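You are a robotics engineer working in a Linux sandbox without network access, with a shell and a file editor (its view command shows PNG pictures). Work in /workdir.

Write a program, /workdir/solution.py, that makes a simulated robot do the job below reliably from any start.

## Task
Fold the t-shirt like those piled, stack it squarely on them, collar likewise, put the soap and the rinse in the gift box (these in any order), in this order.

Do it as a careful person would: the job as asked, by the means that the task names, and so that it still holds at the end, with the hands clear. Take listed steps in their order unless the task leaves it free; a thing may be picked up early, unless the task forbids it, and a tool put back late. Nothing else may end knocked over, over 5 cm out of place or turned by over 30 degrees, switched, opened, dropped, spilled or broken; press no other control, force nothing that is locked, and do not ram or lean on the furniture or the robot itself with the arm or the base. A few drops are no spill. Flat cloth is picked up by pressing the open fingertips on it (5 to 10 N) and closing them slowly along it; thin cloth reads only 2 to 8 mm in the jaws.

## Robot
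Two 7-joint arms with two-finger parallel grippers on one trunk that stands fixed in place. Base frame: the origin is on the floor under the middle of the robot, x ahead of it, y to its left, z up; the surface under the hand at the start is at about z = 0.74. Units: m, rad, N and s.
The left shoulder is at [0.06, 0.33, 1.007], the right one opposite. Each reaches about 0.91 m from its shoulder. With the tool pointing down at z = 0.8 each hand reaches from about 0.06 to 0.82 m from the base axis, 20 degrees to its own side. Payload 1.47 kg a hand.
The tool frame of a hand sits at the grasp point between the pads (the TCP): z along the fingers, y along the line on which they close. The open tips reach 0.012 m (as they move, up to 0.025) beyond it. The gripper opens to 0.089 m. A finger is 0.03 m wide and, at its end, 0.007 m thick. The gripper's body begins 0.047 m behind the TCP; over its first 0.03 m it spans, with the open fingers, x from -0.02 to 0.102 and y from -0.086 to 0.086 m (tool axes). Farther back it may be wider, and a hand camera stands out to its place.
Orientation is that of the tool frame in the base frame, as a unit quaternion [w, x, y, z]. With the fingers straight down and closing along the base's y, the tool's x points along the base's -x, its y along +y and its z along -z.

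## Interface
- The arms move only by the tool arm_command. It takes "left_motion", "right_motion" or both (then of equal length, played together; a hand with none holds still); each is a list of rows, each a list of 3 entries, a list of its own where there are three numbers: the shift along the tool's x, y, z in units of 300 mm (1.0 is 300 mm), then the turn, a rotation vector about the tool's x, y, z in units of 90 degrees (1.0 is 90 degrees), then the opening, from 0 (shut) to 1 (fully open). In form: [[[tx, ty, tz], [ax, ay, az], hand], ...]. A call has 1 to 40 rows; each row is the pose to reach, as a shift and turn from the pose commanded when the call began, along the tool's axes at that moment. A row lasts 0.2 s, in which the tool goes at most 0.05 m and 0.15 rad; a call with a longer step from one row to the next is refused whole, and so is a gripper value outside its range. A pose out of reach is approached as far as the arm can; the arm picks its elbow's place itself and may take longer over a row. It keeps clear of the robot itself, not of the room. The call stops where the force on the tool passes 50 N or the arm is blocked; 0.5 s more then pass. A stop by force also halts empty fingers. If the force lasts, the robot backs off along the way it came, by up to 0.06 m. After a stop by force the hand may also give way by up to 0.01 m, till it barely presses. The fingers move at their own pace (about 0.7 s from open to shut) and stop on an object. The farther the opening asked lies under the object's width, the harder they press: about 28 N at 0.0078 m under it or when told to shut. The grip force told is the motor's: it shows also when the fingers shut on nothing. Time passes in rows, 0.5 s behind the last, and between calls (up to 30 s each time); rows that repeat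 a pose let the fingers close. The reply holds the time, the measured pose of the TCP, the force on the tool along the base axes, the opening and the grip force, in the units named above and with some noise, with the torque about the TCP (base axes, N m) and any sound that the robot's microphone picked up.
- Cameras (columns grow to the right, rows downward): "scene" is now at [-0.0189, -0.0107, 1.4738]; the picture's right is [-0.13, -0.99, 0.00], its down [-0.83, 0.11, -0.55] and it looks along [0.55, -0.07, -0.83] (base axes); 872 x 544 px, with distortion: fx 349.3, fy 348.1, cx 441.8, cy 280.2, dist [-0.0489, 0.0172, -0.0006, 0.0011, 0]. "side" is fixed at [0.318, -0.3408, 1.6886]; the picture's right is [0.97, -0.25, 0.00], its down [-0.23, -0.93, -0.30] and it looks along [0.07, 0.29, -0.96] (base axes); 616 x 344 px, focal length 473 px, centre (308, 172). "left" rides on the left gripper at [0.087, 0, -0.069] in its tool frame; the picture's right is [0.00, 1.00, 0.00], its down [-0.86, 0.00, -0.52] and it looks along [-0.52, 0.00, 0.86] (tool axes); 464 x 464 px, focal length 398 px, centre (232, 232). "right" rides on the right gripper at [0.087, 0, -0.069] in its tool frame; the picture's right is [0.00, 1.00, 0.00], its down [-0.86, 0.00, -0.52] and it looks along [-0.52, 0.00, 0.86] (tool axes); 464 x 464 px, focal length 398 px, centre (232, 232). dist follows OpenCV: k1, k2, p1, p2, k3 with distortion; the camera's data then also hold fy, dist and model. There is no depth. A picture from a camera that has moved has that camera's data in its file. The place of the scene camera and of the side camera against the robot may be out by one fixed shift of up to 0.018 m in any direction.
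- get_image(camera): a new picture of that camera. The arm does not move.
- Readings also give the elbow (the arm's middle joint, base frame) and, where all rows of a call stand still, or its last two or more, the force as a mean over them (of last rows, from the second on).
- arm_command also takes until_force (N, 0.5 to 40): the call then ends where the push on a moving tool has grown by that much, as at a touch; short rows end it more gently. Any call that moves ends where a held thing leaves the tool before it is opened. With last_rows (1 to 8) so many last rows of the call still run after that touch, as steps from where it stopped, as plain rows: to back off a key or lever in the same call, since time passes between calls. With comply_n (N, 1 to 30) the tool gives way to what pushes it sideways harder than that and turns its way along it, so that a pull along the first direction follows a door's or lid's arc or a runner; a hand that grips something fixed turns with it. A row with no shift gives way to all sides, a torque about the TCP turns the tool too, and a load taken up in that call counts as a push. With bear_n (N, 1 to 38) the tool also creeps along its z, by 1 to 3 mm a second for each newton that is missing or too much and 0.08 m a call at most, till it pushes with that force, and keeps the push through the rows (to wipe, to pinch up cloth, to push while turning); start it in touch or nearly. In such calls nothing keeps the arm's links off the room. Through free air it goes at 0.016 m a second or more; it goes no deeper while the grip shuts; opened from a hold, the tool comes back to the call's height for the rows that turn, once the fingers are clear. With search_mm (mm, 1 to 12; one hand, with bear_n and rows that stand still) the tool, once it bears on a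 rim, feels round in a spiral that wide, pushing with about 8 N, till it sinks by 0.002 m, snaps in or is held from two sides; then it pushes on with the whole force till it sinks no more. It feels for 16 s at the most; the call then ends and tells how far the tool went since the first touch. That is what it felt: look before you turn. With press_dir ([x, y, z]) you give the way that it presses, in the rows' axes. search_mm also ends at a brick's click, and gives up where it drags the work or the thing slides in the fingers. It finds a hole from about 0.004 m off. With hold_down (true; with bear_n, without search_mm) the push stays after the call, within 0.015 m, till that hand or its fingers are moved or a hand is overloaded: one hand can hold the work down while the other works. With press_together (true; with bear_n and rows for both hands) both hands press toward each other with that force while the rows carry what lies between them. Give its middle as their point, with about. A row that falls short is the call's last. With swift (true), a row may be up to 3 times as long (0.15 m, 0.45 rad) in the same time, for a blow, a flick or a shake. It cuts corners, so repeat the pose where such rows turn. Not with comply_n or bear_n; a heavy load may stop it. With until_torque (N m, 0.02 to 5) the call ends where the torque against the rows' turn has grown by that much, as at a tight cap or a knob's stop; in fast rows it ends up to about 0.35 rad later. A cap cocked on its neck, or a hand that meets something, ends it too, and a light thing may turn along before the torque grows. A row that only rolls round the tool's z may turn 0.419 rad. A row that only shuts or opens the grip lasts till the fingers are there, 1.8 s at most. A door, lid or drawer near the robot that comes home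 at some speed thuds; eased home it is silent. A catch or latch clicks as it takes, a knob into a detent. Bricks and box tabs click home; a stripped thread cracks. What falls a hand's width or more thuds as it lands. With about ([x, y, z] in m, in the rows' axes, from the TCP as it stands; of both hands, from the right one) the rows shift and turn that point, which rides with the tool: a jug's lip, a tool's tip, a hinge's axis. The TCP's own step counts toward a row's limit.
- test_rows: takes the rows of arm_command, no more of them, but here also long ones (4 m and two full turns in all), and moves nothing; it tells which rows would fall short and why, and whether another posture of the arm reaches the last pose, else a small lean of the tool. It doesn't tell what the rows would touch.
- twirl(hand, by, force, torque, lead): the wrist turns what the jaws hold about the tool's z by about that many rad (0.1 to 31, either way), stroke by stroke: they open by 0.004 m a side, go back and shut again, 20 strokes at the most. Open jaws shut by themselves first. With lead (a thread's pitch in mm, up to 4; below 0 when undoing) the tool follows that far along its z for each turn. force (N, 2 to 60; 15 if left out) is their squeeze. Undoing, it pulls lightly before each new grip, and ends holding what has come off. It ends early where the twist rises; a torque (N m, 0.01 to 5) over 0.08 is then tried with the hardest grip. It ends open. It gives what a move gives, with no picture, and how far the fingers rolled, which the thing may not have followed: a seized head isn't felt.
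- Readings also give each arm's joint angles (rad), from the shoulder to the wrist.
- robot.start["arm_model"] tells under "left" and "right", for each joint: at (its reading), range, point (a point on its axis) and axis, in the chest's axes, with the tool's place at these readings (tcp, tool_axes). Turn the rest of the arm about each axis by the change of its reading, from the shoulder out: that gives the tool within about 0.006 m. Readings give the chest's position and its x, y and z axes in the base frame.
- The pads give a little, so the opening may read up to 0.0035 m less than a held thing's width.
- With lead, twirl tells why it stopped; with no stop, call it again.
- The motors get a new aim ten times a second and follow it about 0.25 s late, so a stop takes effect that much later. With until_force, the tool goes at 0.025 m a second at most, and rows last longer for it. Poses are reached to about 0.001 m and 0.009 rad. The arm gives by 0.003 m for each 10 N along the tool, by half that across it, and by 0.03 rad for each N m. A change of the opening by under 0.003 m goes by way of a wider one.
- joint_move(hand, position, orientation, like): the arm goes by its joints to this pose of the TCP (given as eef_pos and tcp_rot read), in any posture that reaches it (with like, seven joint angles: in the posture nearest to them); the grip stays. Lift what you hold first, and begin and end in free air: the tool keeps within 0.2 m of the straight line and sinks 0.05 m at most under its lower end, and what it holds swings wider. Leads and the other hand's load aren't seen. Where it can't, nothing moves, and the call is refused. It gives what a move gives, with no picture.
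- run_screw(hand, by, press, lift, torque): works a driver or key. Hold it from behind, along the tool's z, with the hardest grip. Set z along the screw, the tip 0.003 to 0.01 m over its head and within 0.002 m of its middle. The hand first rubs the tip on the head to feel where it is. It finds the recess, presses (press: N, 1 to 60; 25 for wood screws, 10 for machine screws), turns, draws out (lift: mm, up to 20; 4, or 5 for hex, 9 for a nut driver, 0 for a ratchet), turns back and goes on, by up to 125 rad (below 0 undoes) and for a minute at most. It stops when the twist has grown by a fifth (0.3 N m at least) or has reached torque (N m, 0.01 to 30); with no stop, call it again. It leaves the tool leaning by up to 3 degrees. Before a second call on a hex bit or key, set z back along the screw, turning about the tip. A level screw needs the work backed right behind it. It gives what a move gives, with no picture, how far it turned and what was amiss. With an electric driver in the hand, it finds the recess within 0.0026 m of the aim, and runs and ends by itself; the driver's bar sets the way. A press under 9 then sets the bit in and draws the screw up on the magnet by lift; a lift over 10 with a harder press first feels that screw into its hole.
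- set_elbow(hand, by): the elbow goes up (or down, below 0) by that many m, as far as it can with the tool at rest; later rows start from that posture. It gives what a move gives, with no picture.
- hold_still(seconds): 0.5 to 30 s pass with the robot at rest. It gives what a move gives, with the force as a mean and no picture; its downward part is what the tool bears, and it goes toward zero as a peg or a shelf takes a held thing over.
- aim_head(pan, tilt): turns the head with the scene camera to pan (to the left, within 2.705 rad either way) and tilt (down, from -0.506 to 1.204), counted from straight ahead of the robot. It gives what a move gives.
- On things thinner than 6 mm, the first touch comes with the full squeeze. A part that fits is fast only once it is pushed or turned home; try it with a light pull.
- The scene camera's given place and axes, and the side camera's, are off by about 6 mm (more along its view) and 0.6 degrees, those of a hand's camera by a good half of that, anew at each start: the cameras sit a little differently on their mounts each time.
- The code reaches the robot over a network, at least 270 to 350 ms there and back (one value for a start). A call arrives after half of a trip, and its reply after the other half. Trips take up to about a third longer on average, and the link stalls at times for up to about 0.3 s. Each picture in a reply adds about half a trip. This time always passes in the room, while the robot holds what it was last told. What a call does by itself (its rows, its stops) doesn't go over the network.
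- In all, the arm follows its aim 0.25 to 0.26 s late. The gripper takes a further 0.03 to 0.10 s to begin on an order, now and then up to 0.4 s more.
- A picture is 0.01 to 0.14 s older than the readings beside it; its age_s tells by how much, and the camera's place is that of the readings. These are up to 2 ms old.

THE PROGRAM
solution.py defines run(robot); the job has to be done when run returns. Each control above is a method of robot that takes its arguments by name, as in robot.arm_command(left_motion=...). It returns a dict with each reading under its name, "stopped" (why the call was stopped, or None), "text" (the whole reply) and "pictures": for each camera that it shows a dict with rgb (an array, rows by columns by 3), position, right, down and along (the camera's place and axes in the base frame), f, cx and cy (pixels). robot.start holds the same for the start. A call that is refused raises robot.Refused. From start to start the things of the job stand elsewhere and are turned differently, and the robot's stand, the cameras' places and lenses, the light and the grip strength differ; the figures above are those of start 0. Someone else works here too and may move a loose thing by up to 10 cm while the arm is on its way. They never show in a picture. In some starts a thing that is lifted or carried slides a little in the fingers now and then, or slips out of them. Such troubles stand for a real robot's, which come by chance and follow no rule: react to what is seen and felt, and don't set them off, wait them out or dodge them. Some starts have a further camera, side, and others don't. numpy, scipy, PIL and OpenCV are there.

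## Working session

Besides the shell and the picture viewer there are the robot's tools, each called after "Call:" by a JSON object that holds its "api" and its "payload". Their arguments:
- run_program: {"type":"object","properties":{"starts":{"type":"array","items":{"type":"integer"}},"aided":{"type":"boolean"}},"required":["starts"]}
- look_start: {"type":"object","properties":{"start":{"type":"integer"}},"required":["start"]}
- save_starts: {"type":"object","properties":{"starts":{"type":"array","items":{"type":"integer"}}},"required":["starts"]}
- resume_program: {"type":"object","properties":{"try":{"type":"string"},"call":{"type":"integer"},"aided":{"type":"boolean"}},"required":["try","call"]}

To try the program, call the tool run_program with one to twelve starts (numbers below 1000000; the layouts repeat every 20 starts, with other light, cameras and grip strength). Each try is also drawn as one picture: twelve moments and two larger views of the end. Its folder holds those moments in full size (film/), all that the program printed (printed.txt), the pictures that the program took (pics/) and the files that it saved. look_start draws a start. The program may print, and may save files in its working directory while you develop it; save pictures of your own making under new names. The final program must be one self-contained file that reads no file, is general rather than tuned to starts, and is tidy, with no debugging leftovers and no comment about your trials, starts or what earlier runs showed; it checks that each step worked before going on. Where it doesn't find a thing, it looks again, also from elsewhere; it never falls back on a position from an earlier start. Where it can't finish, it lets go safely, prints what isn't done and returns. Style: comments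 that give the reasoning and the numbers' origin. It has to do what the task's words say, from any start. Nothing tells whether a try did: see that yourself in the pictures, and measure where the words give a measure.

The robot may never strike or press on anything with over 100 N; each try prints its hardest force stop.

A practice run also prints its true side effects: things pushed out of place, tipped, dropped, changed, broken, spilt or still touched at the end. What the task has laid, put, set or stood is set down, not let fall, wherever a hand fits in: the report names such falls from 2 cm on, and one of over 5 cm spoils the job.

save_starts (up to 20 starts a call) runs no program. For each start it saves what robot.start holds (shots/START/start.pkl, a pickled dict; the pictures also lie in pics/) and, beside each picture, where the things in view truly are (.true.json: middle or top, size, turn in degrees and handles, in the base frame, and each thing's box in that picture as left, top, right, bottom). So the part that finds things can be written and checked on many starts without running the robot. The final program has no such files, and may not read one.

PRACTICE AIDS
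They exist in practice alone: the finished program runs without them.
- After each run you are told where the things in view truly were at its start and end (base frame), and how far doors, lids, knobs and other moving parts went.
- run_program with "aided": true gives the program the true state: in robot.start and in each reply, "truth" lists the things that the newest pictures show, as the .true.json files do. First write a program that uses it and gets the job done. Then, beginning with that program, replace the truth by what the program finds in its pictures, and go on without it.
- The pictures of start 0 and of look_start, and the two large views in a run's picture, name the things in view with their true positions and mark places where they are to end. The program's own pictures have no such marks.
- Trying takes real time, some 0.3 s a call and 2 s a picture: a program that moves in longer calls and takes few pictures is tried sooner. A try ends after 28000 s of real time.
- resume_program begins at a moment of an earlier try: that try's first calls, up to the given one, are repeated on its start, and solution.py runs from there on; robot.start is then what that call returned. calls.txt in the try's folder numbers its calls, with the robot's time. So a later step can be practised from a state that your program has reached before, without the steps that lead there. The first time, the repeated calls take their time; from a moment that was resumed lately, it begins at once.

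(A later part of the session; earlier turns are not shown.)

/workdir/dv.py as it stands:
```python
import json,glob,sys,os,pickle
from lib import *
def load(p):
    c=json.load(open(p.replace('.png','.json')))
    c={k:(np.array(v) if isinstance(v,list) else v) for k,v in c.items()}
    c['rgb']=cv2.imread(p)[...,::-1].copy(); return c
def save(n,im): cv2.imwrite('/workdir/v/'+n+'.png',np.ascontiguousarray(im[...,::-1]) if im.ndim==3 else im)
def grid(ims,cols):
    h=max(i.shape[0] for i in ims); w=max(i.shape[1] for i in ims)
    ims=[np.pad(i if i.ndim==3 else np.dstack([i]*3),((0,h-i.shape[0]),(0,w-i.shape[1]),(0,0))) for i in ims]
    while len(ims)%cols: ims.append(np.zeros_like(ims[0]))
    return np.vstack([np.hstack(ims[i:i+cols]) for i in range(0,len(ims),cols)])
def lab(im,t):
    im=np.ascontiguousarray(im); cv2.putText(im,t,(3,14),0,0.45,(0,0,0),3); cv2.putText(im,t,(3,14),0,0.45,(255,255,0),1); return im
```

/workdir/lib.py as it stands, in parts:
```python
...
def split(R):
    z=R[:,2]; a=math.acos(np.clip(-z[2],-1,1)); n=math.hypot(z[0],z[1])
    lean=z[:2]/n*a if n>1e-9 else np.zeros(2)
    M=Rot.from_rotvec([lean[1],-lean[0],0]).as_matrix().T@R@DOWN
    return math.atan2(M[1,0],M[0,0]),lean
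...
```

Call:
{"api": "run_program", "payload": {"starts": [8,28,48,68,88,108,13,33,53,73,93,113], "aided": true}}

```text
start 8: the program ran to its end; ended at 171 s after 68 calls; force stops 0; side effects: none; picture: runs/006_start8/film.png
truly, at the start (base frame, m): tie-dyed t-shirt middle [0.455, -0.034, 0.772], its own corners (two of the hem, then the upper outer ends) [[0.534, -0.03, 0.741], [0.462, -0.038, 0.741], [0.406, 0.064, 0.741], [0.51, -0.111, 0.741]], the middle of its top edge [0.371, -0.012, 0.745], 21% lying open; soap middle [0.586, -0.302, 0.758], turned -127.0 degrees; gift box top [0.332, -0.334, 0.753], turned -92.0 degrees; rinse middle [0.398, -0.469, 0.758], turned 174.0 degrees; bandana middle [0.586, -0.51, 0.765], its own corners [[0.565, -0.53, 0.741], [0.492, -0.457, 0.747], [0.572, -0.559, 0.765], [0.708, -0.516, 0.741]], 17% lying open; gift box middle [0.332, -0.334, 0.766], turned -92.0 degrees; gift board middle [0.402, -0.337, 0.744], turned -92.0 degrees
truly, at the end (base frame, m): tie-dyed t-shirt middle [0.445, 0.355, 0.807], its own corners (two of the hem, then the upper outer ends) [[0.602, 0.258, 0.742], [0.562, 0.296, 0.781], [0.298, 0.412, 0.799], [0.518, 0.254, 0.805]], the middle of its top edge [0.304, 0.353, 0.792], 35% lying open; soap middle [0.586, -0.302, 0.758], turned -127.0 degrees; gift box top [0.332, -0.334, 0.753], turned -92.0 degrees; rinse middle [0.398, -0.469, 0.758], turned 174.0 degrees; gift box middle [0.332, -0.334, 0.766], turned -92.0 degrees; gift board middle [0.402, -0.337, 0.744], turned -92.0 degrees; folded stock shirt middle [0.437, 0.366, 0.801], turned -115.0 degrees; folded stock shirt middle [0.434, 0.361, 0.78], turned -114.0 degrees; bandana middle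 [0.586, -0.51, 0.765], its own corners [[0.565, -0.53, 0.741], [0.492, -0.457, 0.747], [0.572, -0.559, 0.765], [0.708, -0.516, 0.741]], 17% lying open; folded stock shirt middle [0.443, 0.366, 0.759], turned -116.0 degrees; market board middle [0.441, 0.363, 0.744], turned -115.0 degrees

start 28: the program ran to its end; ended at 156 s after 57 calls; force stops 0; side effects: none; picture: runs/006_start28/film.png
truly, at the start (base frame, m): tie-dyed t-shirt middle [0.455, -0.034, 0.772], its own corners (two of the hem, then the upper outer ends) [[0.534, -0.029, 0.741], [0.462, -0.038, 0.741], [0.406, 0.064, 0.741], [0.51, -0.111, 0.741]], the middle of its top edge [0.371, -0.012, 0.745], 21% lying open; soap middle [0.586, -0.302, 0.758], turned -127.0 degrees; gift box top [0.332, -0.334, 0.753], turned -92.0 degrees; rinse middle [0.398, -0.469, 0.758], turned 174.0 degrees; bandana middle [0.586, -0.51, 0.765], its own corners [[0.565, -0.53, 0.741], [0.492, -0.457, 0.747], [0.572, -0.559, 0.765], [0.709, -0.516, 0.741]], 17% lying open; gift box middle [0.332, -0.334, 0.766], turned -92.0 degrees; gift board middle [0.402, -0.337, 0.744], turned -92.0 degrees
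truly, at the end (base frame, m): tie-dyed t-shirt middle [0.496, 0.0, 0.751], its own corners (two of the hem, then the upper outer ends) [[0.299, -0.045, 0.764], [0.311, 0.099, 0.745], [0.609, 0.017, 0.751], [0.554, -0.04, 0.749]], the middle of its top edge [0.687, -0.022, 0.742], 40% lying open; soap middle [0.586, -0.302, 0.758], turned -127.0 degrees; gift box top [0.332, -0.334, 0.753], turned -92.0 degrees; rinse middle [0.398, -0.469, 0.758], turned 174.0 degrees; gift box middle [0.332, -0.334, 0.766], turned -92.0 degrees; gift board middle [0.402, -0.337, 0.744], turned -92.0 degrees; bandana middle [0.586, -0.51, 0.765], its own corners [[0.565, -0.53, 0.741], [0.492, -0.457, 0.747], [0.572, -0.559, 0.765], [0.709, -0.516, 0.741]], 17% lying open; folded stock shirt middle [0.434, 0.361, 0.78], turned -114.0 degrees; folded stock shirt middle [0.437, 0.366, 0.801], turned -115.0 degrees; folded stock shirt middle [0.443, 0.366, 0.759], turned -116.0 degrees; market board middle [0.44, 0.363, 0.744], turned -115.0 degrees

start 48: the program ran to its end; ended at 168 s after 71 calls; force stops 0; side effects: none; picture: runs/006_start48/film.png
truly, at the start (base frame, m): tie-dyed t-shirt middle [0.455, -0.034, 0.772], its own corners (two of the hem, then the upper outer ends) [[0.534, -0.03, 0.741], [0.462, -0.038, 0.741], [0.406, 0.064, 0.741], [0.51, -0.111, 0.741]], the middle of its top edge [0.371, -0.012, 0.745], 21% lying open; soap middle [0.586, -0.302, 0.758], turned -127.0 degrees; gift box top [0.332, -0.334, 0.753], turned -92.0 degrees; rinse middle [0.398, -0.469, 0.758], turned 174.0 degrees; bandana middle [0.586, -0.51, 0.765], its own corners [[0.565, -0.53, 0.741], [0.492, -0.457, 0.747], [0.572, -0.559, 0.765],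 [0.708, -0.516, 0.741]], 17% lying open; gift box middle [0.332, -0.334, 0.766], turned -92.0 degrees; gift board middle [0.402, -0.337, 0.744], turned -92.0 degrees
truly, at the end (base frame, m): tie-dyed t-shirt middle [0.417, 0.368, 0.827], its own corners (two of the hem, then the upper outer ends) [[0.518, 0.347, 0.818], [0.486, 0.315, 0.833], [0.392, 0.341, 0.82], [0.441, 0.378, 0.823]], the middle of its top edge [0.493, 0.303, 0.814], 25% lying open; soap middle [0.586, -0.302, 0.758], turned -127.0 degrees; gift box top [0.332, -0.334, 0.753], turned -92.0 degrees; rinse middle [0.398, -0.469, 0.758], turned 174.0 degrees; gift box middle [0.332, -0.334, 0.766], turned -92.0 degrees; gift board middle [0.402, -0.337, 0.744], turned -92.0 degrees; folded stock shirt middle [0.437, 0.366, 0.801], turned -115.0 degrees; folded stock shirt middle [0.434, 0.361, 0.78], turned -114.0 degrees; bandana middle [0.586, -0.51, 0.765], its own corners [[0.565, -0.53, 0.741], [0.492, -0.457, 0.747], [0.572, -0.559, 0.765], [0.708, -0.516, 0.741]], 17% lying open; folded stock shirt middle [0.443, 0.366, 0.759], turned -116.0 degrees; market board middle [0.441, 0.363, 0.744], turned -115.0 degrees

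start 68: the program ran to its end; ended at 173 s after 71 calls; force stops 0; side effects: none; picture: runs/006_start68/film.png
truly, at the start (base frame, m): tie-dyed t-shirt middle [0.455, -0.034, 0.772], its own corners (two of the hem, then the upper outer ends) [[0.534, -0.03, 0.741], [0.462, -0.038, 0.741], [0.406, 0.064, 0.741], [0.51, -0.111, 0.741]], the middle of its top edge [0.371, -0.012, 0.745], 21% lying open; soap middle [0.586, -0.302, 0.758], turned -127.0 degrees; gift box top [0.332, -0.334, 0.753], turned -92.0 degrees; rinse middle [0.398, -0.469, 0.758], turned 174.0 degrees; gift box middle [0.332, -0.334, 0.766], turned -92.0 degrees; gift board middle [0.402, -0.337, 0.744], turned -92.0 degrees; bandana middle [0.586, -0.51, 0.765], its own corners [[0.565, -0.53, 0.741], [0.492, -0.457, 0.747], [0.572, -0.559, 0.765], [0.708, -0.516, 0.741]], 17% lying open; folded stock shirt middle [0.437, 0.366, 0.801], turned -115.0 degrees; folded stock shirt middle [0.434, 0.361, 0.78], turned -114.0 degrees
truly, at the end (base frame, m): tie-dyed t-shirt middle [0.435, 0.369, 0.829], its own corners (two of the hem, then the upper outer ends) [[0.569, 0.41, 0.821], [0.482, 0.307, 0.821], [0.415, 0.302, 0.823], [0.489, 0.406, 0.834]], the middle of its top edge [0.528, 0.315, 0.825], 27% lying open; soap middle [0.586, -0.302, 0.758], turned -127.0 degrees; gift box top [0.332, -0.334, 0.753], turned -92.0 degrees; rinse middle [0.398, -0.469, 0.758], turned 174.0 degrees; gift box middle [0.332, -0.334, 0.766], turned -92.0 degrees; gift board middle [0.402, -0.337, 0.744], turned -92.0 degrees; folded stock shirt middle [0.437, 0.366, 0.801], turned -115.0 degrees; folded stock shirt middle [0.434, 0.361, 0.78], turned -114.0 degrees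; bandana middle [0.586, -0.51, 0.765], its own corners [[0.565, -0.53, 0.741], [0.492, -0.457, 0.747], [0.572, -0.559, 0.765], [0.708, -0.516, 0.741]], 17% lying open; folded stock shirt middle [0.443, 0.366, 0.759], turned -116.0 degrees; market board middle [0.441, 0.363, 0.744], turned -115.0 degrees

start 88: the program ran to its end; ended at 171 s after 71 calls; force stops 0; side effects: none; picture: runs/006_start88/film.png
truly, at the start (base frame, m): tie-dyed t-shirt middle [0.455, -0.034, 0.772], its own corners (two of the hem, then the upper outer ends) [[0.534, -0.029, 0.741], [0.462, -0.038, 0.741], [0.406, 0.064, 0.741], [0.51, -0.111, 0.741]], the middle of its top edge [0.371, -0.012, 0.745], 21% lying open; soap middle [0.586, -0.302, 0.758], turned -127.0 degrees; gift box top [0.332, -0.334, 0.753], turned -92.0 degrees; rinse middle [0.398, -0.469, 0.758], turned 174.0 degrees; gift box middle [0.332, -0.334, 0.766], turned -92.0 degrees; bandana middle [0.586, -0.51, 0.765], its own corners [[0.565, -0.53, 0.741], [0.492, -0.457, 0.747], [0.572, -0.559, 0.765], [0.709, -0.516, 0.741]], 17% lying open; gift board middle [0.402, -0.337, 0.744], turned -92.0 degrees
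truly, at the end (base frame, m): tie-dyed t-shirt middle [0.396, 0.387, 0.83], its own corners (two of the hem, then the upper outer ends) [[0.489, 0.391, 0.813], [0.465, 0.332, 0.823], [0.388, 0.38, 0.837], [0.406, 0.417, 0.824]], the middle of its top edge [0.494, 0.332, 0.824], 24% lying open; soap middle [0.586, -0.302, 0.758], turned -127.0 degrees; gift box top [0.332, -0.334, 0.753], turned -92.0 degrees; rinse middle [0.398, -0.469, 0.758], turned 174.0 degrees; gift box middle [0.332, -0.334, 0.766], turned -92.0 degrees; gift board middle [0.402, -0.337, 0.744], turned -92.0 degrees; folded stock shirt middle [0.437, 0.367, 0.801], turned -115.0 degrees; folded stock shirt middle [0.434, 0.361, 0.78], turned -114.0 degrees; bandana middle [0.586, -0.51, 0.765], its own corners [[0.565, -0.53, 0.741], [0.492, -0.457, 0.747], [0.572, -0.559, 0.765], [0.709, -0.516, 0.741]], 17% lying open; folded stock shirt middle [0.443, 0.366, 0.759], turned -116.0 degrees; market board middle [0.44, 0.363, 0.744], turned -115.0 degrees

start 108: the program crashed; ended at 103 s after 32 calls; force stops 0; side effects: none; picture: runs/006_start108/film.png
truly, at the start (base frame, m): tie-dyed t-shirt middle [0.455, -0.034, 0.772], its own corners (two of the hem, then the upper outer ends) [[0.534, -0.03, 0.741], [0.462, -0.038, 0.741], [0.406, 0.064, 0.741], [0.51, -0.111, 0.741]], the middle of its top edge [0.371, -0.012, 0.745], 21% lying open; soap middle [0.586, -0.302, 0.758], turned -127.0 degrees; gift box top [0.332, -0.334, 0.753], turned -92.0 degrees; rinse middle [0.398, -0.469, 0.758], turned 174.0 degrees; gift box middle [0.332, -0.334, 0.766], turned -92.0 degrees; gift board middle [0.402, -0.337, 0.744], turned -92.0 degrees; bandana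 middle [0.586, -0.51, 0.765], its own corners [[0.565, -0.53, 0.741], [0.492, -0.457, 0.747], [0.572, -0.559, 0.765], [0.708, -0.516, 0.741]], 17% lying open
truly, at the end (base frame, m): tie-dyed t-shirt middle [0.415, -0.035, 0.755], its own corners (two of the hem, then the upper outer ends) [[0.275, 0.109, 0.751], [0.345, -0.062, 0.778], [0.586, -0.126, 0.753], [0.266, -0.117, 0.747]], the middle of its top edge [0.449, 0.028, 0.75], 34% lying open; soap middle [0.586, -0.302, 0.758], turned -127.0 degrees; gift box top [0.332, -0.334, 0.753], turned -92.0 degrees; rinse middle [0.398, -0.469, 0.758], turned 174.0 degrees; gift box middle [0.332, -0.334, 0.766], turned -92.0 degrees; gift board middle [0.402, -0.337, 0.744], turned -92.0 degrees; bandana middle [0.586, -0.51, 0.765], its own corners [[0.565, -0.53, 0.741], [0.492, -0.457, 0.747], [0.572, -0.559, 0.765], [0.708, -0.516, 0.741]], 17% lying open
Traceback (most recent call last):
  File "solution.py", line 851, in run
    job.stack(*job.fold())
               ~~~~~~~~^^
  File "solution.py", line 739, in fold
    view, pose = self.spread()
                 ~~~~~~~~~~~^^
  File "solution.py", line 683, in spread
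    raise Trouble('the t-shirt would not lie flat')
<run_path>.Trouble: the t-shirt would not lie flat

start 13: the program crashed; ended at 102 s after 32 calls; force stops 0; side effects: none; picture: runs/006_start13/film.png
truly, at the start (base frame, m): tie-dyed t-shirt middle [0.461, 0.034, 0.772], its own corners (two of the hem, then the upper outer ends) [[0.382, 0.03, 0.741], [0.454, 0.038, 0.741], [0.51, -0.064, 0.741], [0.406, 0.111, 0.741]], the middle of its top edge [0.545, 0.012, 0.745], 20% lying open; soap middle [0.476, -0.292, 0.761], turned 77.0 degrees; gift box top [0.352, -0.275, 0.753], turned -101.0 degrees; rinse middle [0.584, -0.291, 0.785], turned 124.0 degrees; bandana middle [0.586, -0.46, 0.765], its own corners [[0.565, -0.48, 0.741], [0.492, -0.407, 0.747], [0.572, -0.509, 0.765], [0.708, -0.466, 0.741]], 17% lying open; gift board middle [0.42, -0.289, 0.744], turned -101.0 degrees; gift box middle [0.352, -0.275, 0.766], turned -101.0 degrees; folded stock shirt middle [0.422, 0.349, 0.801], turned -87.0 degrees; folded stock shirt middle [0.422, 0.343, 0.78], turned -86.0 degrees
truly, at the end (base frame, m): tie-dyed t-shirt middle [0.4, -0.028, 0.756], its own corners (two of the hem, then the upper outer ends) [[0.292, -0.102, 0.757], [0.398, 0.138, 0.75], [0.585, -0.13, 0.754], [0.253, -0.008, 0.746]], the middle of its top edge [0.491, -0.018, 0.741], 33% lying open; soap middle [0.476, -0.292, 0.761], turned 77.0 degrees; gift box top [0.352, -0.275, 0.753], turned -101.0 degrees; rinse middle [0.584, -0.291, 0.785], turned 124.0 degrees; gift box middle [0.352, -0.275, 0.766], turned -101.0 degrees; gift board middle [0.42, -0.289, 0.744], turned -101.0 degrees; bandana middle [0.586, -0.46, 0.765], its own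 corners [[0.565, -0.48, 0.741], [0.492, -0.407, 0.747], [0.572, -0.509, 0.765], [0.708, -0.466, 0.741]], 17% lying open
Traceback (most recent call last):
  File "solution.py", line 851, in run
    job.stack(*job.fold())
               ~~~~~~~~^^
  File "solution.py", line 739, in fold
    view, pose = self.spread()
                 ~~~~~~~~~~~^^
  File "solution.py", line 683, in spread
    raise Trouble('the t-shirt would not lie flat')
<run_path>.Trouble: the t-shirt would not lie flat

start 33: the program ran to its end; ended at 151 s after 62 calls; force stops 0; side effects: none; picture: runs/006_start33/film.png
truly, at the start (base frame, m): tie-dyed t-shirt middle [0.461, 0.034, 0.772], its own corners (two of the hem, then the upper outer ends) [[0.382, 0.03, 0.741], [0.454, 0.038, 0.741], [0.51, -0.064, 0.741], [0.406, 0.111, 0.741]], the middle of its top edge [0.545, 0.012, 0.745], 20% lying open; soap middle [0.476, -0.292, 0.761], turned 77.0 degrees; gift box top [0.352, -0.275, 0.753], turned -101.0 degrees; rinse middle [0.584, -0.291, 0.785], turned 124.0 degrees; bandana middle [0.586, -0.46, 0.765], its own corners [[0.565, -0.48, 0.741], [0.492, -0.407, 0.747], [0.572, -0.509, 0.765], [0.708, -0.466, 0.741]], 17% lying open; gift board middle [0.421, -0.289, 0.744], turned -101.0 degrees; gift box middle [0.352, -0.275, 0.766], turned -101.0 degrees; folded stock shirt middle [0.422, 0.349, 0.801], turned -87.0 degrees; folded stock shirt middle [0.422, 0.343, 0.78], turned -86.0 degrees
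truly, at the end (base frame, m): tie-dyed t-shirt middle [0.54, 0.036, 0.756], its own corners (two of the hem, then the upper outer ends) [[0.654, -0.072, 0.742], [0.639, 0.076, 0.769], [0.576, 0.063, 0.76], [0.538, 0.064, 0.763]], the middle of its top edge [0.634, -0.002, 0.742], 27% lying open; soap middle [0.485, -0.292, 0.761], turned 76.0 degrees; gift box top [0.361, -0.273, 0.753], turned -102.0 degrees; rinse middle [0.645, -0.303, 0.758], turned 78.0 degrees; gift box middle [0.361, -0.273, 0.766], turned -102.0 degrees; gift board middle [0.428, -0.287, 0.744], turned -102.0 degrees; bandana middle [0.586, -0.46, 0.765], its own corners [[0.565, -0.48, 0.741], [0.492, -0.407, 0.747], [0.572, -0.509, 0.765], [0.708, -0.466, 0.741]], 17% lying open; folded stock shirt middle [0.434, 0.341, 0.801], turned -84.0 degrees; folded stock shirt middle [0.434, 0.335, 0.78], turned -83.0 degrees; folded stock shirt middle [0.445, 0.344, 0.759], turned -86.0 degrees; market board middle [0.438, 0.34, 0.744], turned -85.0 degrees

start 53: the program crashed; ended at 99 s after 32 calls; force stops 0; side effects: none; picture: runs/006_start53/film.png
truly, at the start (base frame, m): tie-dyed t-shirt middle [0.461, 0.034, 0.772], its own corners (two of the hem, then the upper outer ends) [[0.382, 0.03, 0.741], [0.454, 0.038, 0.741], [0.51, -0.064, 0.741], [0.406, 0.111, 0.741]], the middle of its top edge [0.545, 0.012, 0.745], 20% lying open; soap middle [0.476, -0.292, 0.761], turned 77.0 degrees; gift box top [0.352, -0.275, 0.753], turned -101.0 degrees; rinse middle [0.584, -0.291, 0.785], turned 124.0 degrees; bandana middle [0.586, -0.46, 0.765], its own corners [[0.565, -0.48, 0.741], [0.492, -0.407, 0.747], [0.572, -0.509, 0.765], [0.708, -0.466, 0.741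]], 17% lying open; gift board middle [0.421, -0.289, 0.744], turned -101.0 degrees; gift box middle [0.352, -0.275, 0.766], turned -101.0 degrees; folded stock shirt middle [0.422, 0.349, 0.801], turned -87.0 degrees; folded stock shirt middle [0.422, 0.343, 0.78], turned -86.0 degrees; folded stock shirt middle [0.434, 0.35, 0.759], turned -89.0 degrees; market board middle [0.426, 0.348, 0.744], turned -88.0 degrees
truly, at the end (base frame, m): tie-dyed t-shirt middle [0.453, 0.111, 0.761], its own corners (two of the hem, then the upper outer ends) [[0.521, 0.087, 0.793], [0.562, 0.087, 0.744], [0.573, 0.115, 0.745], [0.264, 0.164, 0.756]], the middle of its top edge [0.423, 0.017, 0.741], 29% lying open; soap middle [0.476, -0.292, 0.761], turned 77.0 degrees; gift box top [0.352, -0.275, 0.753], turned -101.0 degrees; rinse middle [0.584, -0.291, 0.785], turned 124.0 degrees; gift box middle [0.352, -0.275, 0.766], turned -101.0 degrees; gift board middle [0.421, -0.289, 0.744], turned -101.0 degrees; bandana middle [0.586, -0.46, 0.765], its own corners [[0.565, -0.48, 0.741], [0.492, -0.407, 0.747], [0.572, -0.509, 0.765], [0.708, -0.466, 0.741]], 17% lying open
Traceback (most recent call last):
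  File "solution.py", line 851, in run
    job.stack(*job.fold())
               ~~~~~~~~^^
  File "solution.py", line 739, in fold
    view, pose = self.spread()
                 ~~~~~~~~~~~^^
  File "solution.py", line 683, in spread
    raise Trouble('the t-shirt would not lie flat')
<run_path>.Trouble: the t-shirt would not lie flat

start 73: the program crashed; ended at 101 s after 32 calls; force stops 0; side effects: none; picture: runs/006_start73/film.png
truly, at the start (base frame, m): tie-dyed t-shirt middle [0.461, 0.034, 0.772], its own corners (two of the hem, then the upper outer ends) [[0.382, 0.03, 0.741], [0.454, 0.038, 0.741], [0.51, -0.064, 0.741], [0.406, 0.111, 0.741]], the middle of its top edge [0.545, 0.012, 0.745], 20% lying open; soap middle [0.476, -0.292, 0.761], turned 77.0 degrees; gift box top [0.352, -0.275, 0.753], turned -101.0 degrees; rinse middle [0.584, -0.291, 0.785], turned 124.0 degrees; bandana middle [0.586, -0.46, 0.765], its own corners [[0.565, -0.48, 0.741], [0.492, -0.407, 0.747], [0.572, -0.509, 0.765], [0.708, -0.466, 0.741]], 17% lying open; gift board middle [0.421, -0.289, 0.744], turned -101.0 degrees; gift box middle [0.352, -0.275, 0.766], turned -101.0 degrees; folded stock shirt middle [0.422, 0.349, 0.801], turned -87.0 degrees; folded stock shirt middle [0.422, 0.343, 0.78], turned -86.0 degrees; folded stock shirt middle [0.434, 0.35, 0.759], turned -89.0 degrees; market board middle [0.426, 0.348, 0.744], turned -88.0 degrees
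truly, at the end (base frame, m): tie-dyed t-shirt middle [0.439, 0.063, 0.753], its own corners (two of the hem, then the upper outer ends) [[0.289, -0.093, 0.742], [0.604, -0.09, 0.75], [0.572, 0.144, 0.741], [0.276, 0.167, 0.745]], the middle of its top edge [0.439, -0.004, 0.755], 51% lying open; soap middle [0.476, -0.292, 0.761], turned 77.0 degrees; gift box top [0.352, -0.275, 0.753], turned -101.0 degrees; rinse middle [0.584, -0.291, 0.785], turned 124.0 degrees; gift box middle [0.352, -0.275, 0.766], turned -101.0 degrees; gift board middle [0.421, -0.289, 0.744], turned -101.0 degrees; bandana middle [0.586, -0.46, 0.765], its own corners [[0.565, -0.48, 0.741], [0.492, -0.407, 0.747], [0.572, -0.509, 0.765], [0.708, -0.466, 0.741]], 17% lying open
Traceback (most recent call last):
  File "solution.py", line 851, in run
    job.stack(*job.fold())
               ~~~~~~~~^^
  File "solution.py", line 739, in fold
    view, pose = self.spread()
                 ~~~~~~~~~~~^^
  File "solution.py", line 683, in spread
    raise Trouble('the t-shirt would not lie flat')
<run_path>.Trouble: the t-shirt would not lie flat

start 93: the program ran to its end; ended at 206 s after 80 calls; force stops 0; side effects: none; picture: runs/006_start93/film.png
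truly, at the start (base frame, m): tie-dyed t-shirt middle [0.461, 0.034, 0.772], its own corners (two of the hem, then the upper outer ends) [[0.382, 0.03, 0.741], [0.454, 0.038, 0.741], [0.51, -0.064, 0.741], [0.406, 0.111, 0.741]], the middle of its top edge [0.545, 0.012, 0.745], 20% lying open; soap middle [0.476, -0.292, 0.761], turned 77.0 degrees; gift box top [0.352, -0.275, 0.753], turned -101.0 degrees; rinse middle [0.584, -0.291, 0.785], turned 124.0 degrees; gift box middle [0.352, -0.275, 0.766], turned -101.0 degrees; folded stock shirt middle [0.422, 0.349, 0.801], turned -87.0 degrees; gift board middle [0.42, -0.289, 0.744], turned -101.0 degrees; folded stock shirt middle [0.422, 0.343, 0.78], turned -86.0 degrees; bandana middle [0.586, -0.46, 0.765], its own corners [[0.565, -0.48, 0.741], [0.492, -0.407, 0.747], [0.572, -0.509, 0.765], [0.708, -0.466, 0.741]], 17% lying open; folded stock shirt middle [0.434, 0.35, 0.759], turned -89.0 degrees; market board middle [0.427, 0.348, 0.744], turned -88.0 degrees
truly, at the end (base frame, m): tie-dyed t-shirt middle [0.4, 0.349, 0.83], its own corners (two of the hem, then the upper outer ends) [[0.507, 0.395, 0.835], [0.507, 0.334, 0.83], [0.345, 0.332, 0.821], [0.372, 0.348, 0.819]], the middle of its top edge [0.492, 0.332, 0.847], 22% lying open; soap middle [0.482, -0.283, 0.761], turned 79.0 degrees; gift box top [0.357, -0.271, 0.753], turned -100.0 degrees; rinse middle [0.589, -0.281, 0.785], turned 125.0 degrees; gift box middle [0.357, -0.271, 0.766], turned -100.0 degrees; gift board middle [0.425, -0.286, 0.744], turned -100.0 degrees; folded stock shirt middle [0.422, 0.349, 0.801], turned -88.0 degrees; bandana middle [0.586, -0.46, 0.765], its own corners [[0.565, -0.48, 0.741], [0.492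, -0.407, 0.747], [0.572, -0.509, 0.765], [0.708, -0.466, 0.741]], 17% lying open; folded stock shirt middle [0.422, 0.343, 0.78], turned -86.0 degrees; folded stock shirt middle [0.434, 0.35, 0.759], turned -89.0 degrees; market board middle [0.427, 0.348, 0.744], turned -88.0 degrees

start 113: the program crashed; ended at 89 s after 31 calls; force stops 1, the hardest at 50 N; side effects: none; picture: runs/006_start113/film.png
truly, at the start (base frame, m): tie-dyed t-shirt middle [0.461, 0.034, 0.772], its own corners (two of the hem, then the upper outer ends) [[0.382, 0.03, 0.741], [0.454, 0.038, 0.741], [0.51, -0.064, 0.741], [0.406, 0.111, 0.741]], the middle of its top edge [0.545, 0.012, 0.745], 20% lying open; soap middle [0.476, -0.292, 0.761], turned 77.0 degrees; gift box top [0.352, -0.275, 0.753], turned -101.0 degrees; rinse middle [0.584, -0.291, 0.785], turned 124.0 degrees; gift box middle [0.352, -0.275, 0.766], turned -101.0 degrees; gift board middle [0.42, -0.289, 0.744], turned -101.0 degrees; bandana middle [0.586, -0.46, 0.765], its own corners [[0.565, -0.48, 0.741], [0.492, -0.407, 0.747], [0.572, -0.509, 0.765], [0.708, -0.466, 0.741]], 17% lying open; folded stock shirt middle [0.422, 0.349, 0.801], turned -87.0 degrees; folded stock shirt middle [0.422, 0.343, 0.78], turned -86.0 degrees
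truly, at the end (base frame, m): tie-dyed t-shirt middle [0.397, -0.017, 0.747], its own corners (two of the hem, then the upper outer ends) [[0.245, -0.087, 0.748], [0.288, 0.15, 0.757], [0.549, 0.168, 0.744], [0.451, -0.212, 0.759]], the middle of its top edge [0.575, -0.077, 0.743], 73% lying open; soap middle [0.476, -0.292, 0.761], turned 77.0 degrees; gift box top [0.349, -0.288, 0.753], turned -101.0 degrees; rinse middle [0.584, -0.291, 0.785], turned 124.0 degrees; gift box middle [0.349, -0.288, 0.767], turned -101.0 degrees; gift board middle [0.42, -0.289, 0.744], turned -101.0 degrees; bandana middle [0.586, -0.46, 0.765], its own corners [[0.565, -0.48, 0.741], [0.492, -0.407, 0.747], [0.572, -0.509, 0.765], [0.708, -0.466, 0.741]], 17% lying open
Traceback (most recent call last):
  File "solution.py", line 851, in run
    job.stack(*job.fold())
               ~~~~~~~~^^
  File "solution.py", line 739, in fold
    view, pose = self.spread()
                 ~~~~~~~~~~~^^
  File "solution.py", line 683, in spread
    raise Trouble('the t-shirt would not lie flat')
<run_path>.Trouble: the t-shirt would not lie flat
```

```bash
cd /workdir; cat > sheet.py <<'EOF'
import sys
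from dv import *
run=sys.argv[1]; starts=sys.argv[2].split(','); S=int(sys.argv[3]) if len(sys.argv)>3 else 230; sel=sys.argv[4] if len(sys.argv)>4 else ':'
rows=[]
for s in starts:
    fs=eval('sorted(glob.glob(f"runs/{run}_start{s}/view*.png"))['+sel+']')
    rows.append([lab(cv2.resize(cv2.imread(f)[30:-30,30:-30,::-1],(S,S),interpolation=cv2.INTER_AREA),s+':'+f[-6:-4]) for f in fs])
n=max(map(len,rows)); z=np.zeros((S,S,3),np.uint8)
save('a',grid([im for r in rows for im in r+[z]*(n-len(r))],n))
EOF
python sheet.py 006 8,28,48,68,88,108; cp v/a.png v/b.png; python sheet.py 006 13,33,53,73,93,113; cut -c1-260 runs/006_start68/log.txt
```

```text
{'across': 1, 'lean': 0.6, 'half': 0, 'carry': 0, 'lays': 3, 'flat': 0.24}
c=0.24[    6s t=6.1] travel  l:[0.4, 0.4, 1.0] y=3.14 l=[0.0, 0.0] g=0.0888 F=[-0.2, 0.7, -0.2] e=0.07 r:[0.4, -0.4, 1.0] y=3.14 l=[0.0, 0.0] g=0.0887 F=[0.9, -0.2, -0.7] e=0.02
Block([0.437, 0.366],-25.0,[0.229, 0.189],0.811) {'soap': Block([0.586, -0.302],-127.0,[0.04, 0.062],0.776), 'rinse': Block([0.398, -0.469],174.0,[0.036, 0.036],0.783), 'gift box': Block([0.332, -0.334],-92.0,[0.125, 0.15],0.784), 'bandana': Block([0.6, -0.505
c=0.21[   12s t=8.8] look  l:[0.428, -0.034, 1.195] y=3.14 l=[0.54, 0.0] g=0.0888 F=[0.4, 1.3, 0.8] e=0.01 r:[0.4, -0.4, 1.0] y=3.14 l=[0.0, 0.0] g=0.0887 F=[0.5, 0.1, -0.6] e=0.02
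view 0 [ 0.455 -0.034]
fit Pose([0.5278, -0.1265],280.9,1,misfit 0.836) Pose([0.3138, -0.1701],222.2,-1,misfit 0.537) 0.030151999999999998
tips ((array([ 0.525, -0.134]), array([-0.522,  0.853]), 0.36891382932662964), (array([0.403, 0.082]), array([ 0.024, -1.   ]), 0.3724353611469269))
lay plan [np.float64(0.35), np.float64(0.49), np.float64(0.55), np.float64(0.25)] ('right', 'left') 3.141592653589793
c=0.07[   27s t=16.1] over  l:[0.403, 0.067, 0.871] y=1.60 l=[0.0, 0.0] g=0.0397 F=[0.6, -0.1, 0.1] e=0.00 r:[0.517, -0.121, 0.871] y=2.12 l=[0.0, 0.0] g=0.0395 F=[0.3, -0.6, -0.9] e=0.02
c=0.07[   34s t=17.6] down  l:[0.403, 0.067, 0.75] y=1.60 l=[0.0, 0.0] g=0.0397 F=[-0.9, 0.0, -0.5] e=0.00 r:[0.517, -0.121, 0.75] y=2.12 l=[0.0, 0.0] g=0.0395 F=[0.0, -0.1, -0.3] e=0.03
c=0.07[  107s t=24.3] pinch  l:[0.405, 0.065, 0.742] y=1.59 l=[0.01, -0.0] g=0.0044 F=[-0.4, 0.9, 6.0] e=0.01 r:[0.518, -0.12, 0.743] y=2.12 l=[0.0, 0.01] g=0.0047 F=[0.6, 0.2, 6.5] e=0.03
c=0.03[  159s t=27.8] lift  l:[0.32, -0.1, 1.06] y=2.62 l=[0.08, -0.13] g=0.0044 F=[0.4, -0.2, -0.7] e=0.01 r:[0.54, -0.1, 1.06] y=3.15 l=[0.0, 0.0] g=0.0039 F=[0.2, 0.0, -0.6] e=0.02
c=0.03[  194s t=31.1] stretch  l:[0.26, -0.1, 1.06] y=2.62 l=[0.08, -0.13] g=0.0044 F=[-0.2, 0.3, -0.8] e=0.01 r:[0.6, -0.1, 1.06] y=3.15 l=[0.0, 0.0] g=0.0039 F=[0.4, -0.1, -0.5] e=0.03
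c=0.03[  255s t=35.0] lay  l:[0.264, 0.16, 0.752] y=2.62 l=[0.08, 0.13] g=0.0044 F=[-0.1, -0.3, 0.9] e=0.00 r:[0.596, 0.16, 0.752] y=3.15 l=[0.15, 0.0] g=0.0039 F=[0.9, -0.4, 5.8] e=0.03
c=0.08[  296s t=38.5] release  l:[0.264, 0.16, 0.872] y=2.62 l=[0.08, 0.13] g=0.0403 F=[-0.1, 0.0, 0.5] e=0.01 r:[0.596, 0.16, 0.872] y=3.15 l=[0.15, 0.0] g=0.0398 F=[-0.1, -0.3, 1.0] e=0.02
c=0.08[  302s t=42.4] look  l:[0.403, 0.02, 1.195] y=3.14 l=[0.54, 0.0] g=0.0883 F=[0.2, -0.4, 1.0] e=0.03 r:[0.4, -0.4, 1.0] y=3.14 l=[0.0, 0.0] g=0.0890 F=[0.1, 0.6, -0.6] e=0.01
view 1 [0.43 0.02]
fit Pose([0.4483, 0.1557],94.0,1,misfit 0.496) Pose([0.4513, 0.1587],92.9,1,misfit 0.081) 0.080284
hem [(array([ 0.304, -0.11 ]), array([1.   , 0.003]), array([-0.003,  1.   ])), (array([ 0.622, -0.092]), array([-0.994, -0.107]), array([-0.107,  0.994]))] Pose([0.56, 0.02],0.0,1,misfit 0.000)
lay plan [np.float64(1.84), np.float64(15.4), np.float64(15.37), np.float64(15.67), np.float64(15.38)] ('left', 'right') -1.5707963267948966
c=0.01[  314s t=49.5] over  l:[0.329, -0.098, 0.871] y=4.72 l=[0.0, 0.0] g=0.0406 F=[0.6, -0.5, -0.5] e=0.02 r:[0.596, -0.083, 0.871] y=4.82 l=[0.0, 0.0] g=0.0407 F=[0.0, 0.3, 0.4] e=0.02
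c=0.01[  319s t=51.0] down  l:[0.329, -0.098, 0.75] y=4.72 l=[0.0, 0.0] g=0.0406 F=[0.8, -0.6, 0.1] e=0.03 r:[0.596, -0.083, 0.75] y=4.82 l=[0.0, 0.0] g=0.0407 F=[-0.4, -0.5, 1.2] e=0.03
c=0.03[  501s t=57.7] pinch  l:[0.332, -0.098, 0.743] y=4.73 l=[0.0, 0.0] g=0.0054 F=[3.0, -0.2, 4.7] e=0.03 r:[0.592, -0.085, 0.743] y=4.83 l=[-0.01, -0.0] g=0.0034 F=[-4.3, -1.2, 6.1] e=0.03
c=0.03[  606s t=62.1] lift  l:[0.498, 0.145, 1.16] y=3.14 l=[0.0, 0.0] g=0.0044 F=[0.2, -0.6, -1.3] e=0.01 r:[0.498, -0.105, 1.16] y=3.14 l=[0.0, 0.0] g=0.0034 F=[0.1, 1.5, -0.7] e=0.01
c=0.13[  626s t=63.6] stretch STOP SHORT l:[0.501, 0.148, 1.155] y=3.14 l=[-0.02, -0.0] g=0.0044 F=[1.0, -2.9, -1.2] e=0.00 r:[0.498, -0.108, 1.158] y=3.14 l=[0.0, 0.01] g=0.0034 F=[0.3, 2.7, -0.9] e=0.00
   > stopped in row 1 (right hand): the force on the tool changed by as much as was asked; the commanded pose now lies on the row's line, as far along as the tool got
c=0.13[  666s t=67.3] fling  l:[0.298, 0.144, 0.75] y=3.14 l=[0.0, 0.0] g=0.0044 F=[0.4, -2.5, 0.5] e=0.01 r:[0.298, -0.104, 0.75] y=3.14 l=[0.0, 0.0] g=0.0034 F=[-0.8, 3.5, 0.3] e=0.00
c=0.11[  678s t=69.3] release  l:[0.298, 0.144, 0.87] y=3.14 l=[0.0, 0.0] g=0.0397 F=[-0.6, -0.1, 0.3] e=0.02 r:[0.298, -0.104, 0.87] y=3.14 l=[0.0, 0.0] g=0.0398 F=[-0.5, 0.5, 0.6] e=0.03
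c=0.11[  685s t=73.2] look  l:[0.483, 0.02, 1.195] y=3.14 l=[0.54, 0.0] g=0.0888 F=[-0.1, -0.6, -1.0] e=0.02 r:[0.4, -0.4, 1.0] y=3.14 l=[0.0, 0.0] g=0.0888 F=[0.3, 0.3, 0.7] e=0.05
view 2 [0.51 0.02]
fit Pose([0.5482, 0.0184],1.5,1,misfit 0.051) Pose([0.5505, 0.0158],0.7,1,misfit 0.097) 0.13991199999999998
flat Pose([0.5482, 0.0184],1.5,1,misfit 0.051) 
   u: {-0.24: [-150.0, 156.0], -0.18: [-158.0, 160.0], -0.12: [-161.0, 162.0], -0.06: [-163.0, 163.0], 0: [-176.0, 195.0], 0.06: [-186.0, 198.0], 0.11: [-177.0, 171.0]} 
   v: {-0.14: [-265.0, 139.0], -0.07: [-263.0, 169.0], 0: [-263.0, 160.0], 0.07: [-262.0, 162.0], 0.14: [-268.0, 134.0]}
fold plan 0.08 ('right', 'left') [array([0.308, 0.162]), array([0.578, 0.204])] [array([0.311, 0.052]), array([0.583, 0.025])]
c=0.02[  699s t=80.2] over  l:[0.578, 0.19, 0.871] y=3.17 l=[0.0, 0.0] g=0.0402 F=[-0.2, 0.6, 0.3] e=0.01 r:[0.308, 0.148, 0.871] y=3.17 l=[0.0, 0.0] g=0.0399 F=[-0.5, -0.5, -0.6] e=0.04
c=0.02[  714s t=81.8] down  l:[0.578, 0.19, 0.75] y=3.17 l=[0.0, 0.0] g=0.0402 F=[0.4, 0.5, 1.7] e=0.02 r:[0.308, 0.148, 0.75] y=3.17 l=[0.0, 0.0] g=0.0399 F=[0.2, -0.3, -0.1] e=0.06
c=0.05[  790s t=84.8] pinch  l:[0.583, 0.19, 0.747] y=3.16 l=[0.01, 0.0] g=0.0036 F=[0.0, -1.7, 5.6] e=0.02 r:[0.311, 0.144, 0.742] y=3.16 l=[0.0, -0.01] g=0.0039 F=[0.8, -1.1, 5.6] e=0.05
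c=0.05[  893s t=88.6] fold  l:[0.582, 0.041, 0.752] y=3.17 l=[-0.02, 0.6] g=0.0036 F=[-0.2, -0.6, 3.3] e=0.02 r:[0.31, 0.068, 0.752] y=3.17 l=[-0.02, 0.6] g=0.0036 F=[0.3, 0.2, 0.3] e=0.14
c=0.04[  937s t=91.9] release  l:[0.582, 0.041, 0.872] y=3.17 l=[-0.02, 0.6] g=0.0295 F=[0.1, 0.3, 0.0] e=0.02 r:[0.31, 0.068, 0.872] y=3.17 l=[-0.02, 0.6] g=0.0296 F=[-0.1, -0.8, 1.2] e=0.11
c=0.04[  949s t=95.5] look  l:[0.473, 0.012, 1.195] y=3.14 l=[0.54, 0.0] g=0.0881 F=[0.2, -1.1, -0.5] e=0.00 r:[0.4, -0.4, 1.0] y=3.14 l=[0.0, 0.0] g=0.0888 F=[-0.6, -0.2, 0.1] e=0.21
view 3 [0.5   0.012]
side 1 Pose([0.5434, 0.0253],0.5,1,misfit 0.041) 
   u: {-0.24: [-75.0, 157.0], -0.18: [-82.0, 160.0], -0.12: [-84.0, 162.0], -0.06: [-85.0, 163.0], 0: [-83.0, 193.0], 0.06: [-82.0, 198.0], 0.11: [-82.0, 172.0]} 
   v: {-0.14: [nan, nan], -0.07: [-271.0, 169.0], 0: [-267.0, 163.0], 0.07: [-266.0, 168.0], 0.14: [-269.0, 137.0]}
fold plan 0.11 ('left', 'right') [array([ 0.302, -0.134]), array([ 0.565, -0.176])] [array([ 0.301, -0.01 ]), array([0.563, 0.037])]
c=0.03[  955s t=100.7] over  l:[0.302, -0.12, 0.871] y=3.15 l=[0.0, 0.0] g=0.0396 F=[0.3, -0.9, 0.3] e=0.01 r:[0.565, -0.162, 0.871] y=3.15 l=[0.0, 0.0] g=0.0400 F=[-0.1, 0.5, -0.2] e=0.11
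c=0.03[  966s t=102.9] down  l:[0.302, -0.12, 0.75] y=3.15 l=[0.0, 0.0] g=0.0396 F=[0.0, -0.5, -0.3] e=0.01 r:[0.565, -0.162, 0.75] y=3.15 l=[0.0, 0.0] g=0.0400 F=[-0.2, 0.5, 0.5] e=0.14
c=0.05[ 1044s t=109.6] pinch  l:[0.302, -0.12, 0.743] y=3.15 l=[-0.0, 0.01] g=0.0037 F=[0.1, -0.1, 6.1] e=0.01 r:[0.566, -0.161, 0.744] y=3.16 l=[0.0, 0.0] g=0.0033 F=[-0.2, 1.2, 4.3] e=0.14
c=0.05[ 1100s t=114.1] fold  l:[0.301, -0.026, 0.752] y=3.15 l=[0.01, -0.6] g=0.0037 F=[-0.5, 0.4, 0.3] e=0.02 r:[0.563, 0.021, 0.752] y=3.15 l=[0.08, -0.47] g=0.0028 F=[-0.7, -1.0, 2.0] e=0.07
c=0.05[ 1131s t=117.5] release  l:[0.301, -0.026, 0.872] y=3.15 l=[0.01, -0.6] g=0.0300 F=[0.1, 0.2, 0.0] e=0.04 r:[0.563, 0.021, 0.872] y=3.15 l=[0.08, -0.47] g=0.0302 F=[0.0, -0.4, -0.5] e=0.07
c=0.05[ 1136s t=121.9] look  l:[0.468, -0.033, 1.115] y=3.14 l=[0.54, 0.0] g=0.0889 F=[-0.2, 0.1, -0.2] e=0.05 r:[0.4, -0.4, 1.0] y=3.14 l=[0.0, 0.0] g=0.0887 F=[0.0, 0.7, -0.4] e=0.05
view 4 [ 0.495 -0.033]
side 2 Pose([0.5434, 0.0253],0.5,1,misfit 0.041) 
   u: {-0.24: [-72.0, 88.0], -0.18: [-81.0, 89.0], -0.12: [-85.0, 87.0], -0.06: [-86.0, 88.0], 0: [-86.0, 84.0], 0.06: [-85.0, 87.0], 0.11: [-85.0, 91.0]} 
   v: {-0.14: [nan, nan], -0.07: [-270.0, 172.0], 0: [-267.0, 162.0], 0.07: [-269.0, 167.0], 0.14: [nan, nan]}
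fold plan 1.8 ('left', 'right') [array([0.273, 0.09 ]), array([ 0.275, -0.046])] [array([0.721, 0.094]), array([ 0.722, -0.042])]
c=0.04[ 1142s t=127.0] over  l:[0.287, 0.09, 0.871] y=4.72 l=[0.0, -0.06] g=0.0397 F=[0.5, 0.3, 0.6] e=0.17 r:[0.289, -0.046, 0.871] y=1.58 l=[0.0, 0.0] g=0.0399 F=[-0.6, 0.0, -0.1] e=0.27
c=0.04[ 1150s t=129.1] down  l:[0.287, 0.09, 0.755] y=4.72 l=[0.0, -0.06] g=0.0397 F=[-0.8, 0.0, 0.4] e=0.09 r:[0.289, -0.046, 0.755] y=1.58 l=[0.0, 0.0] g=0.0399 F=[0.1, -0.4, -0.8] e=0.27
c=0.04[ 1171s t=131.9] pinch  SHORT l:[0.288, 0.091, 0.743] y=4.73 l=[0.0, -0.07] g=0.0029 F=[1.8, 1.1, 5.6] e=0.08 r:[0.29, -0.047, 0.744] y=1.58 l=[0.01, 0.0] g=0.0045 F=[1.2, 0.8, 5.1] e=0.28
c=0.02[ 1228s t=137.7] fold  l:[0.705, 0.094, 0.758] y=4.72 l=[0.05, -0.38] g=0.0029 F=[-0.3, 0.5, -0.6] e=0.10 r:[0.706, -0.042, 0.758] y=1.58 l=[0.15, -0.01] g=0.0042 F=[-0.3, -0.8, 3.2] e=0.14
c=0.08[ 1288s t=141.4] release  l:[0.705, 0.094, 0.878] y=4.72 l=[0.05, -0.38] g=0.0300 F=[0.9, -0.4, 0.3] e=0.10 r:[0.706, -0.042, 0.878] y=1.58 l=[0.15, -0.01] g=0.0301 F=[-0.1, 0.2, 0.3] e=0.12
c=0.08[ 1297s t=145.6] look  l:[0.577, 0.026, 1.015] y=3.14 l=[0.54, 0.0] g=0.0891 F=[0.0, 0.3, -0.5] e=0.01 r:[0.4, -0.4, 1.0] y=3.14 l=[0.0, 0.0] g=0.0890 F=[-0.3, -0.6, -0.1] e=0.14
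view 5 [0.603 0.026]
half Pose([0.5434, 0.0253],0.5,1,misfit 0.041) 
   u: {-0.24: [nan, nan], -0.18: [nan, nan], -0.12: [nan, nan], -0.06: [nan, nan], 0: [-85.0, 98.0], 0.06: [-80.0, 98.0], 0.11: [-80.0, 99.0]} 
   v: {-0.14: [nan, nan], -0.07: [-35.0, 181.0], 0: [-38.0, 178.0], 0.07: [-41.0, 181.0], 0.14: [nan, nan]}
carry plan 0.17 Pose([0.6166, 0.0175],-0.9,-1,misfit 0.000) 0.2204530610777661
c=0.26[ 1303s t=148.1] over  l:[0.523, 0.019, 0.87] y=1.56 l=[0.0, 0.0] g=0.0496 F=[-0.4, -0.7, 0.2] e=0.05 r:[0.4, -0.4, 1.0] y=3.14 l=[0.0, 0.0] g=0.0890 F=[0.4, 0.0, -0.2] e=0.14
c=0.26[ 1327s t=150.3] down  l:[0.523, 0.019, 0.763] y=1.56 l=[0.0, 0.0] g=0.0496 F=[0.7, -0.8, 0.1] e=0.06 r:[0.4, -0.4, 1.0] y=3.14 l=[0.0, 0.0] g=0.0890 F=[0.0, -0.3, -1.6] e=0.14
c=0.29[ 1374s t=152.9] pinch  SHORT l:[0.52, 0.02, 0.749] y=1.55 l=[-0.0, -0.0] g=0.0047 F=[-0.7, -0.3, 5.8] e=0.06 r:[0.4, -0.4, 1.0] y=3.14 l=[0.0, 0.0] g=0.0890 F=[0.1, 0.8, 0.3] e=0.14
c=0.29[ 1446s t=156.4] lift  l:[0.665, 0.017, 1.043] y=1.56 l=[0.3, 0.0] g=0.0043 F=[-0.4, 0.4, -2.0] e=0.04 r:[0.4, -0.4, 1.0] y=3.14 l=[0.0, 0.0] g=0.0890 F=[0.4, 0.7, 0.0] e=0.14
c=0.31[ 1543s t=162.7] carry  l:[0.528, 0.324, 1.043] y=4.28 l=[0.0, 0.0] g=0.0039 F=[-0.2, 1.6, -0.3] e=0.02 r:[0.4, -0.4, 1.0] y=3.14 l=[0.0, 0.0] g=0.0890 F=[0.4, 0.8, -0.1] e=0.14
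c=0.50[ 1597s t=165.8] lay  l:[0.353, 0.405, 0.819] y=4.28 l=[0.0, 0.0] g=0.0039 F=[1.4, -2.3, 5.7] e=0.17 r:[0.4, -0.4, 1.0] y=3.14 l=[0.0, 0.0] g=0.0890 F=[0.4, 0.3, 0.9] e=0.14
c=0.49[ 1640s t=169.3] release  l:[0.353, 0.405, 0.939] y=4.28 l=[0.0, 0.0] g=0.0398 F=[-0.5, 0.2, 0.5] e=0.19 r:[0.4, -0.4, 1.0] y=3.14 l=[0.0, 0.0] g=0.0890 F=[-0.2, -0.3, 0.6] e=0.14
c=0.48[ 1644s t=171.8] look  l:[0.41, 0.366, 1.086] y=3.14 l=[0.54, 0.0] g=0.0885 F=[-0.6, 0.0, 0.4] e=0.28 r:[0.4, -0.4, 1.0] y=3.14 l=[0.0, 0.0] g=0.0890 F=[-1.1, -0.3, 0.6] e=0.14
view 6 [0.437 0.366]
```

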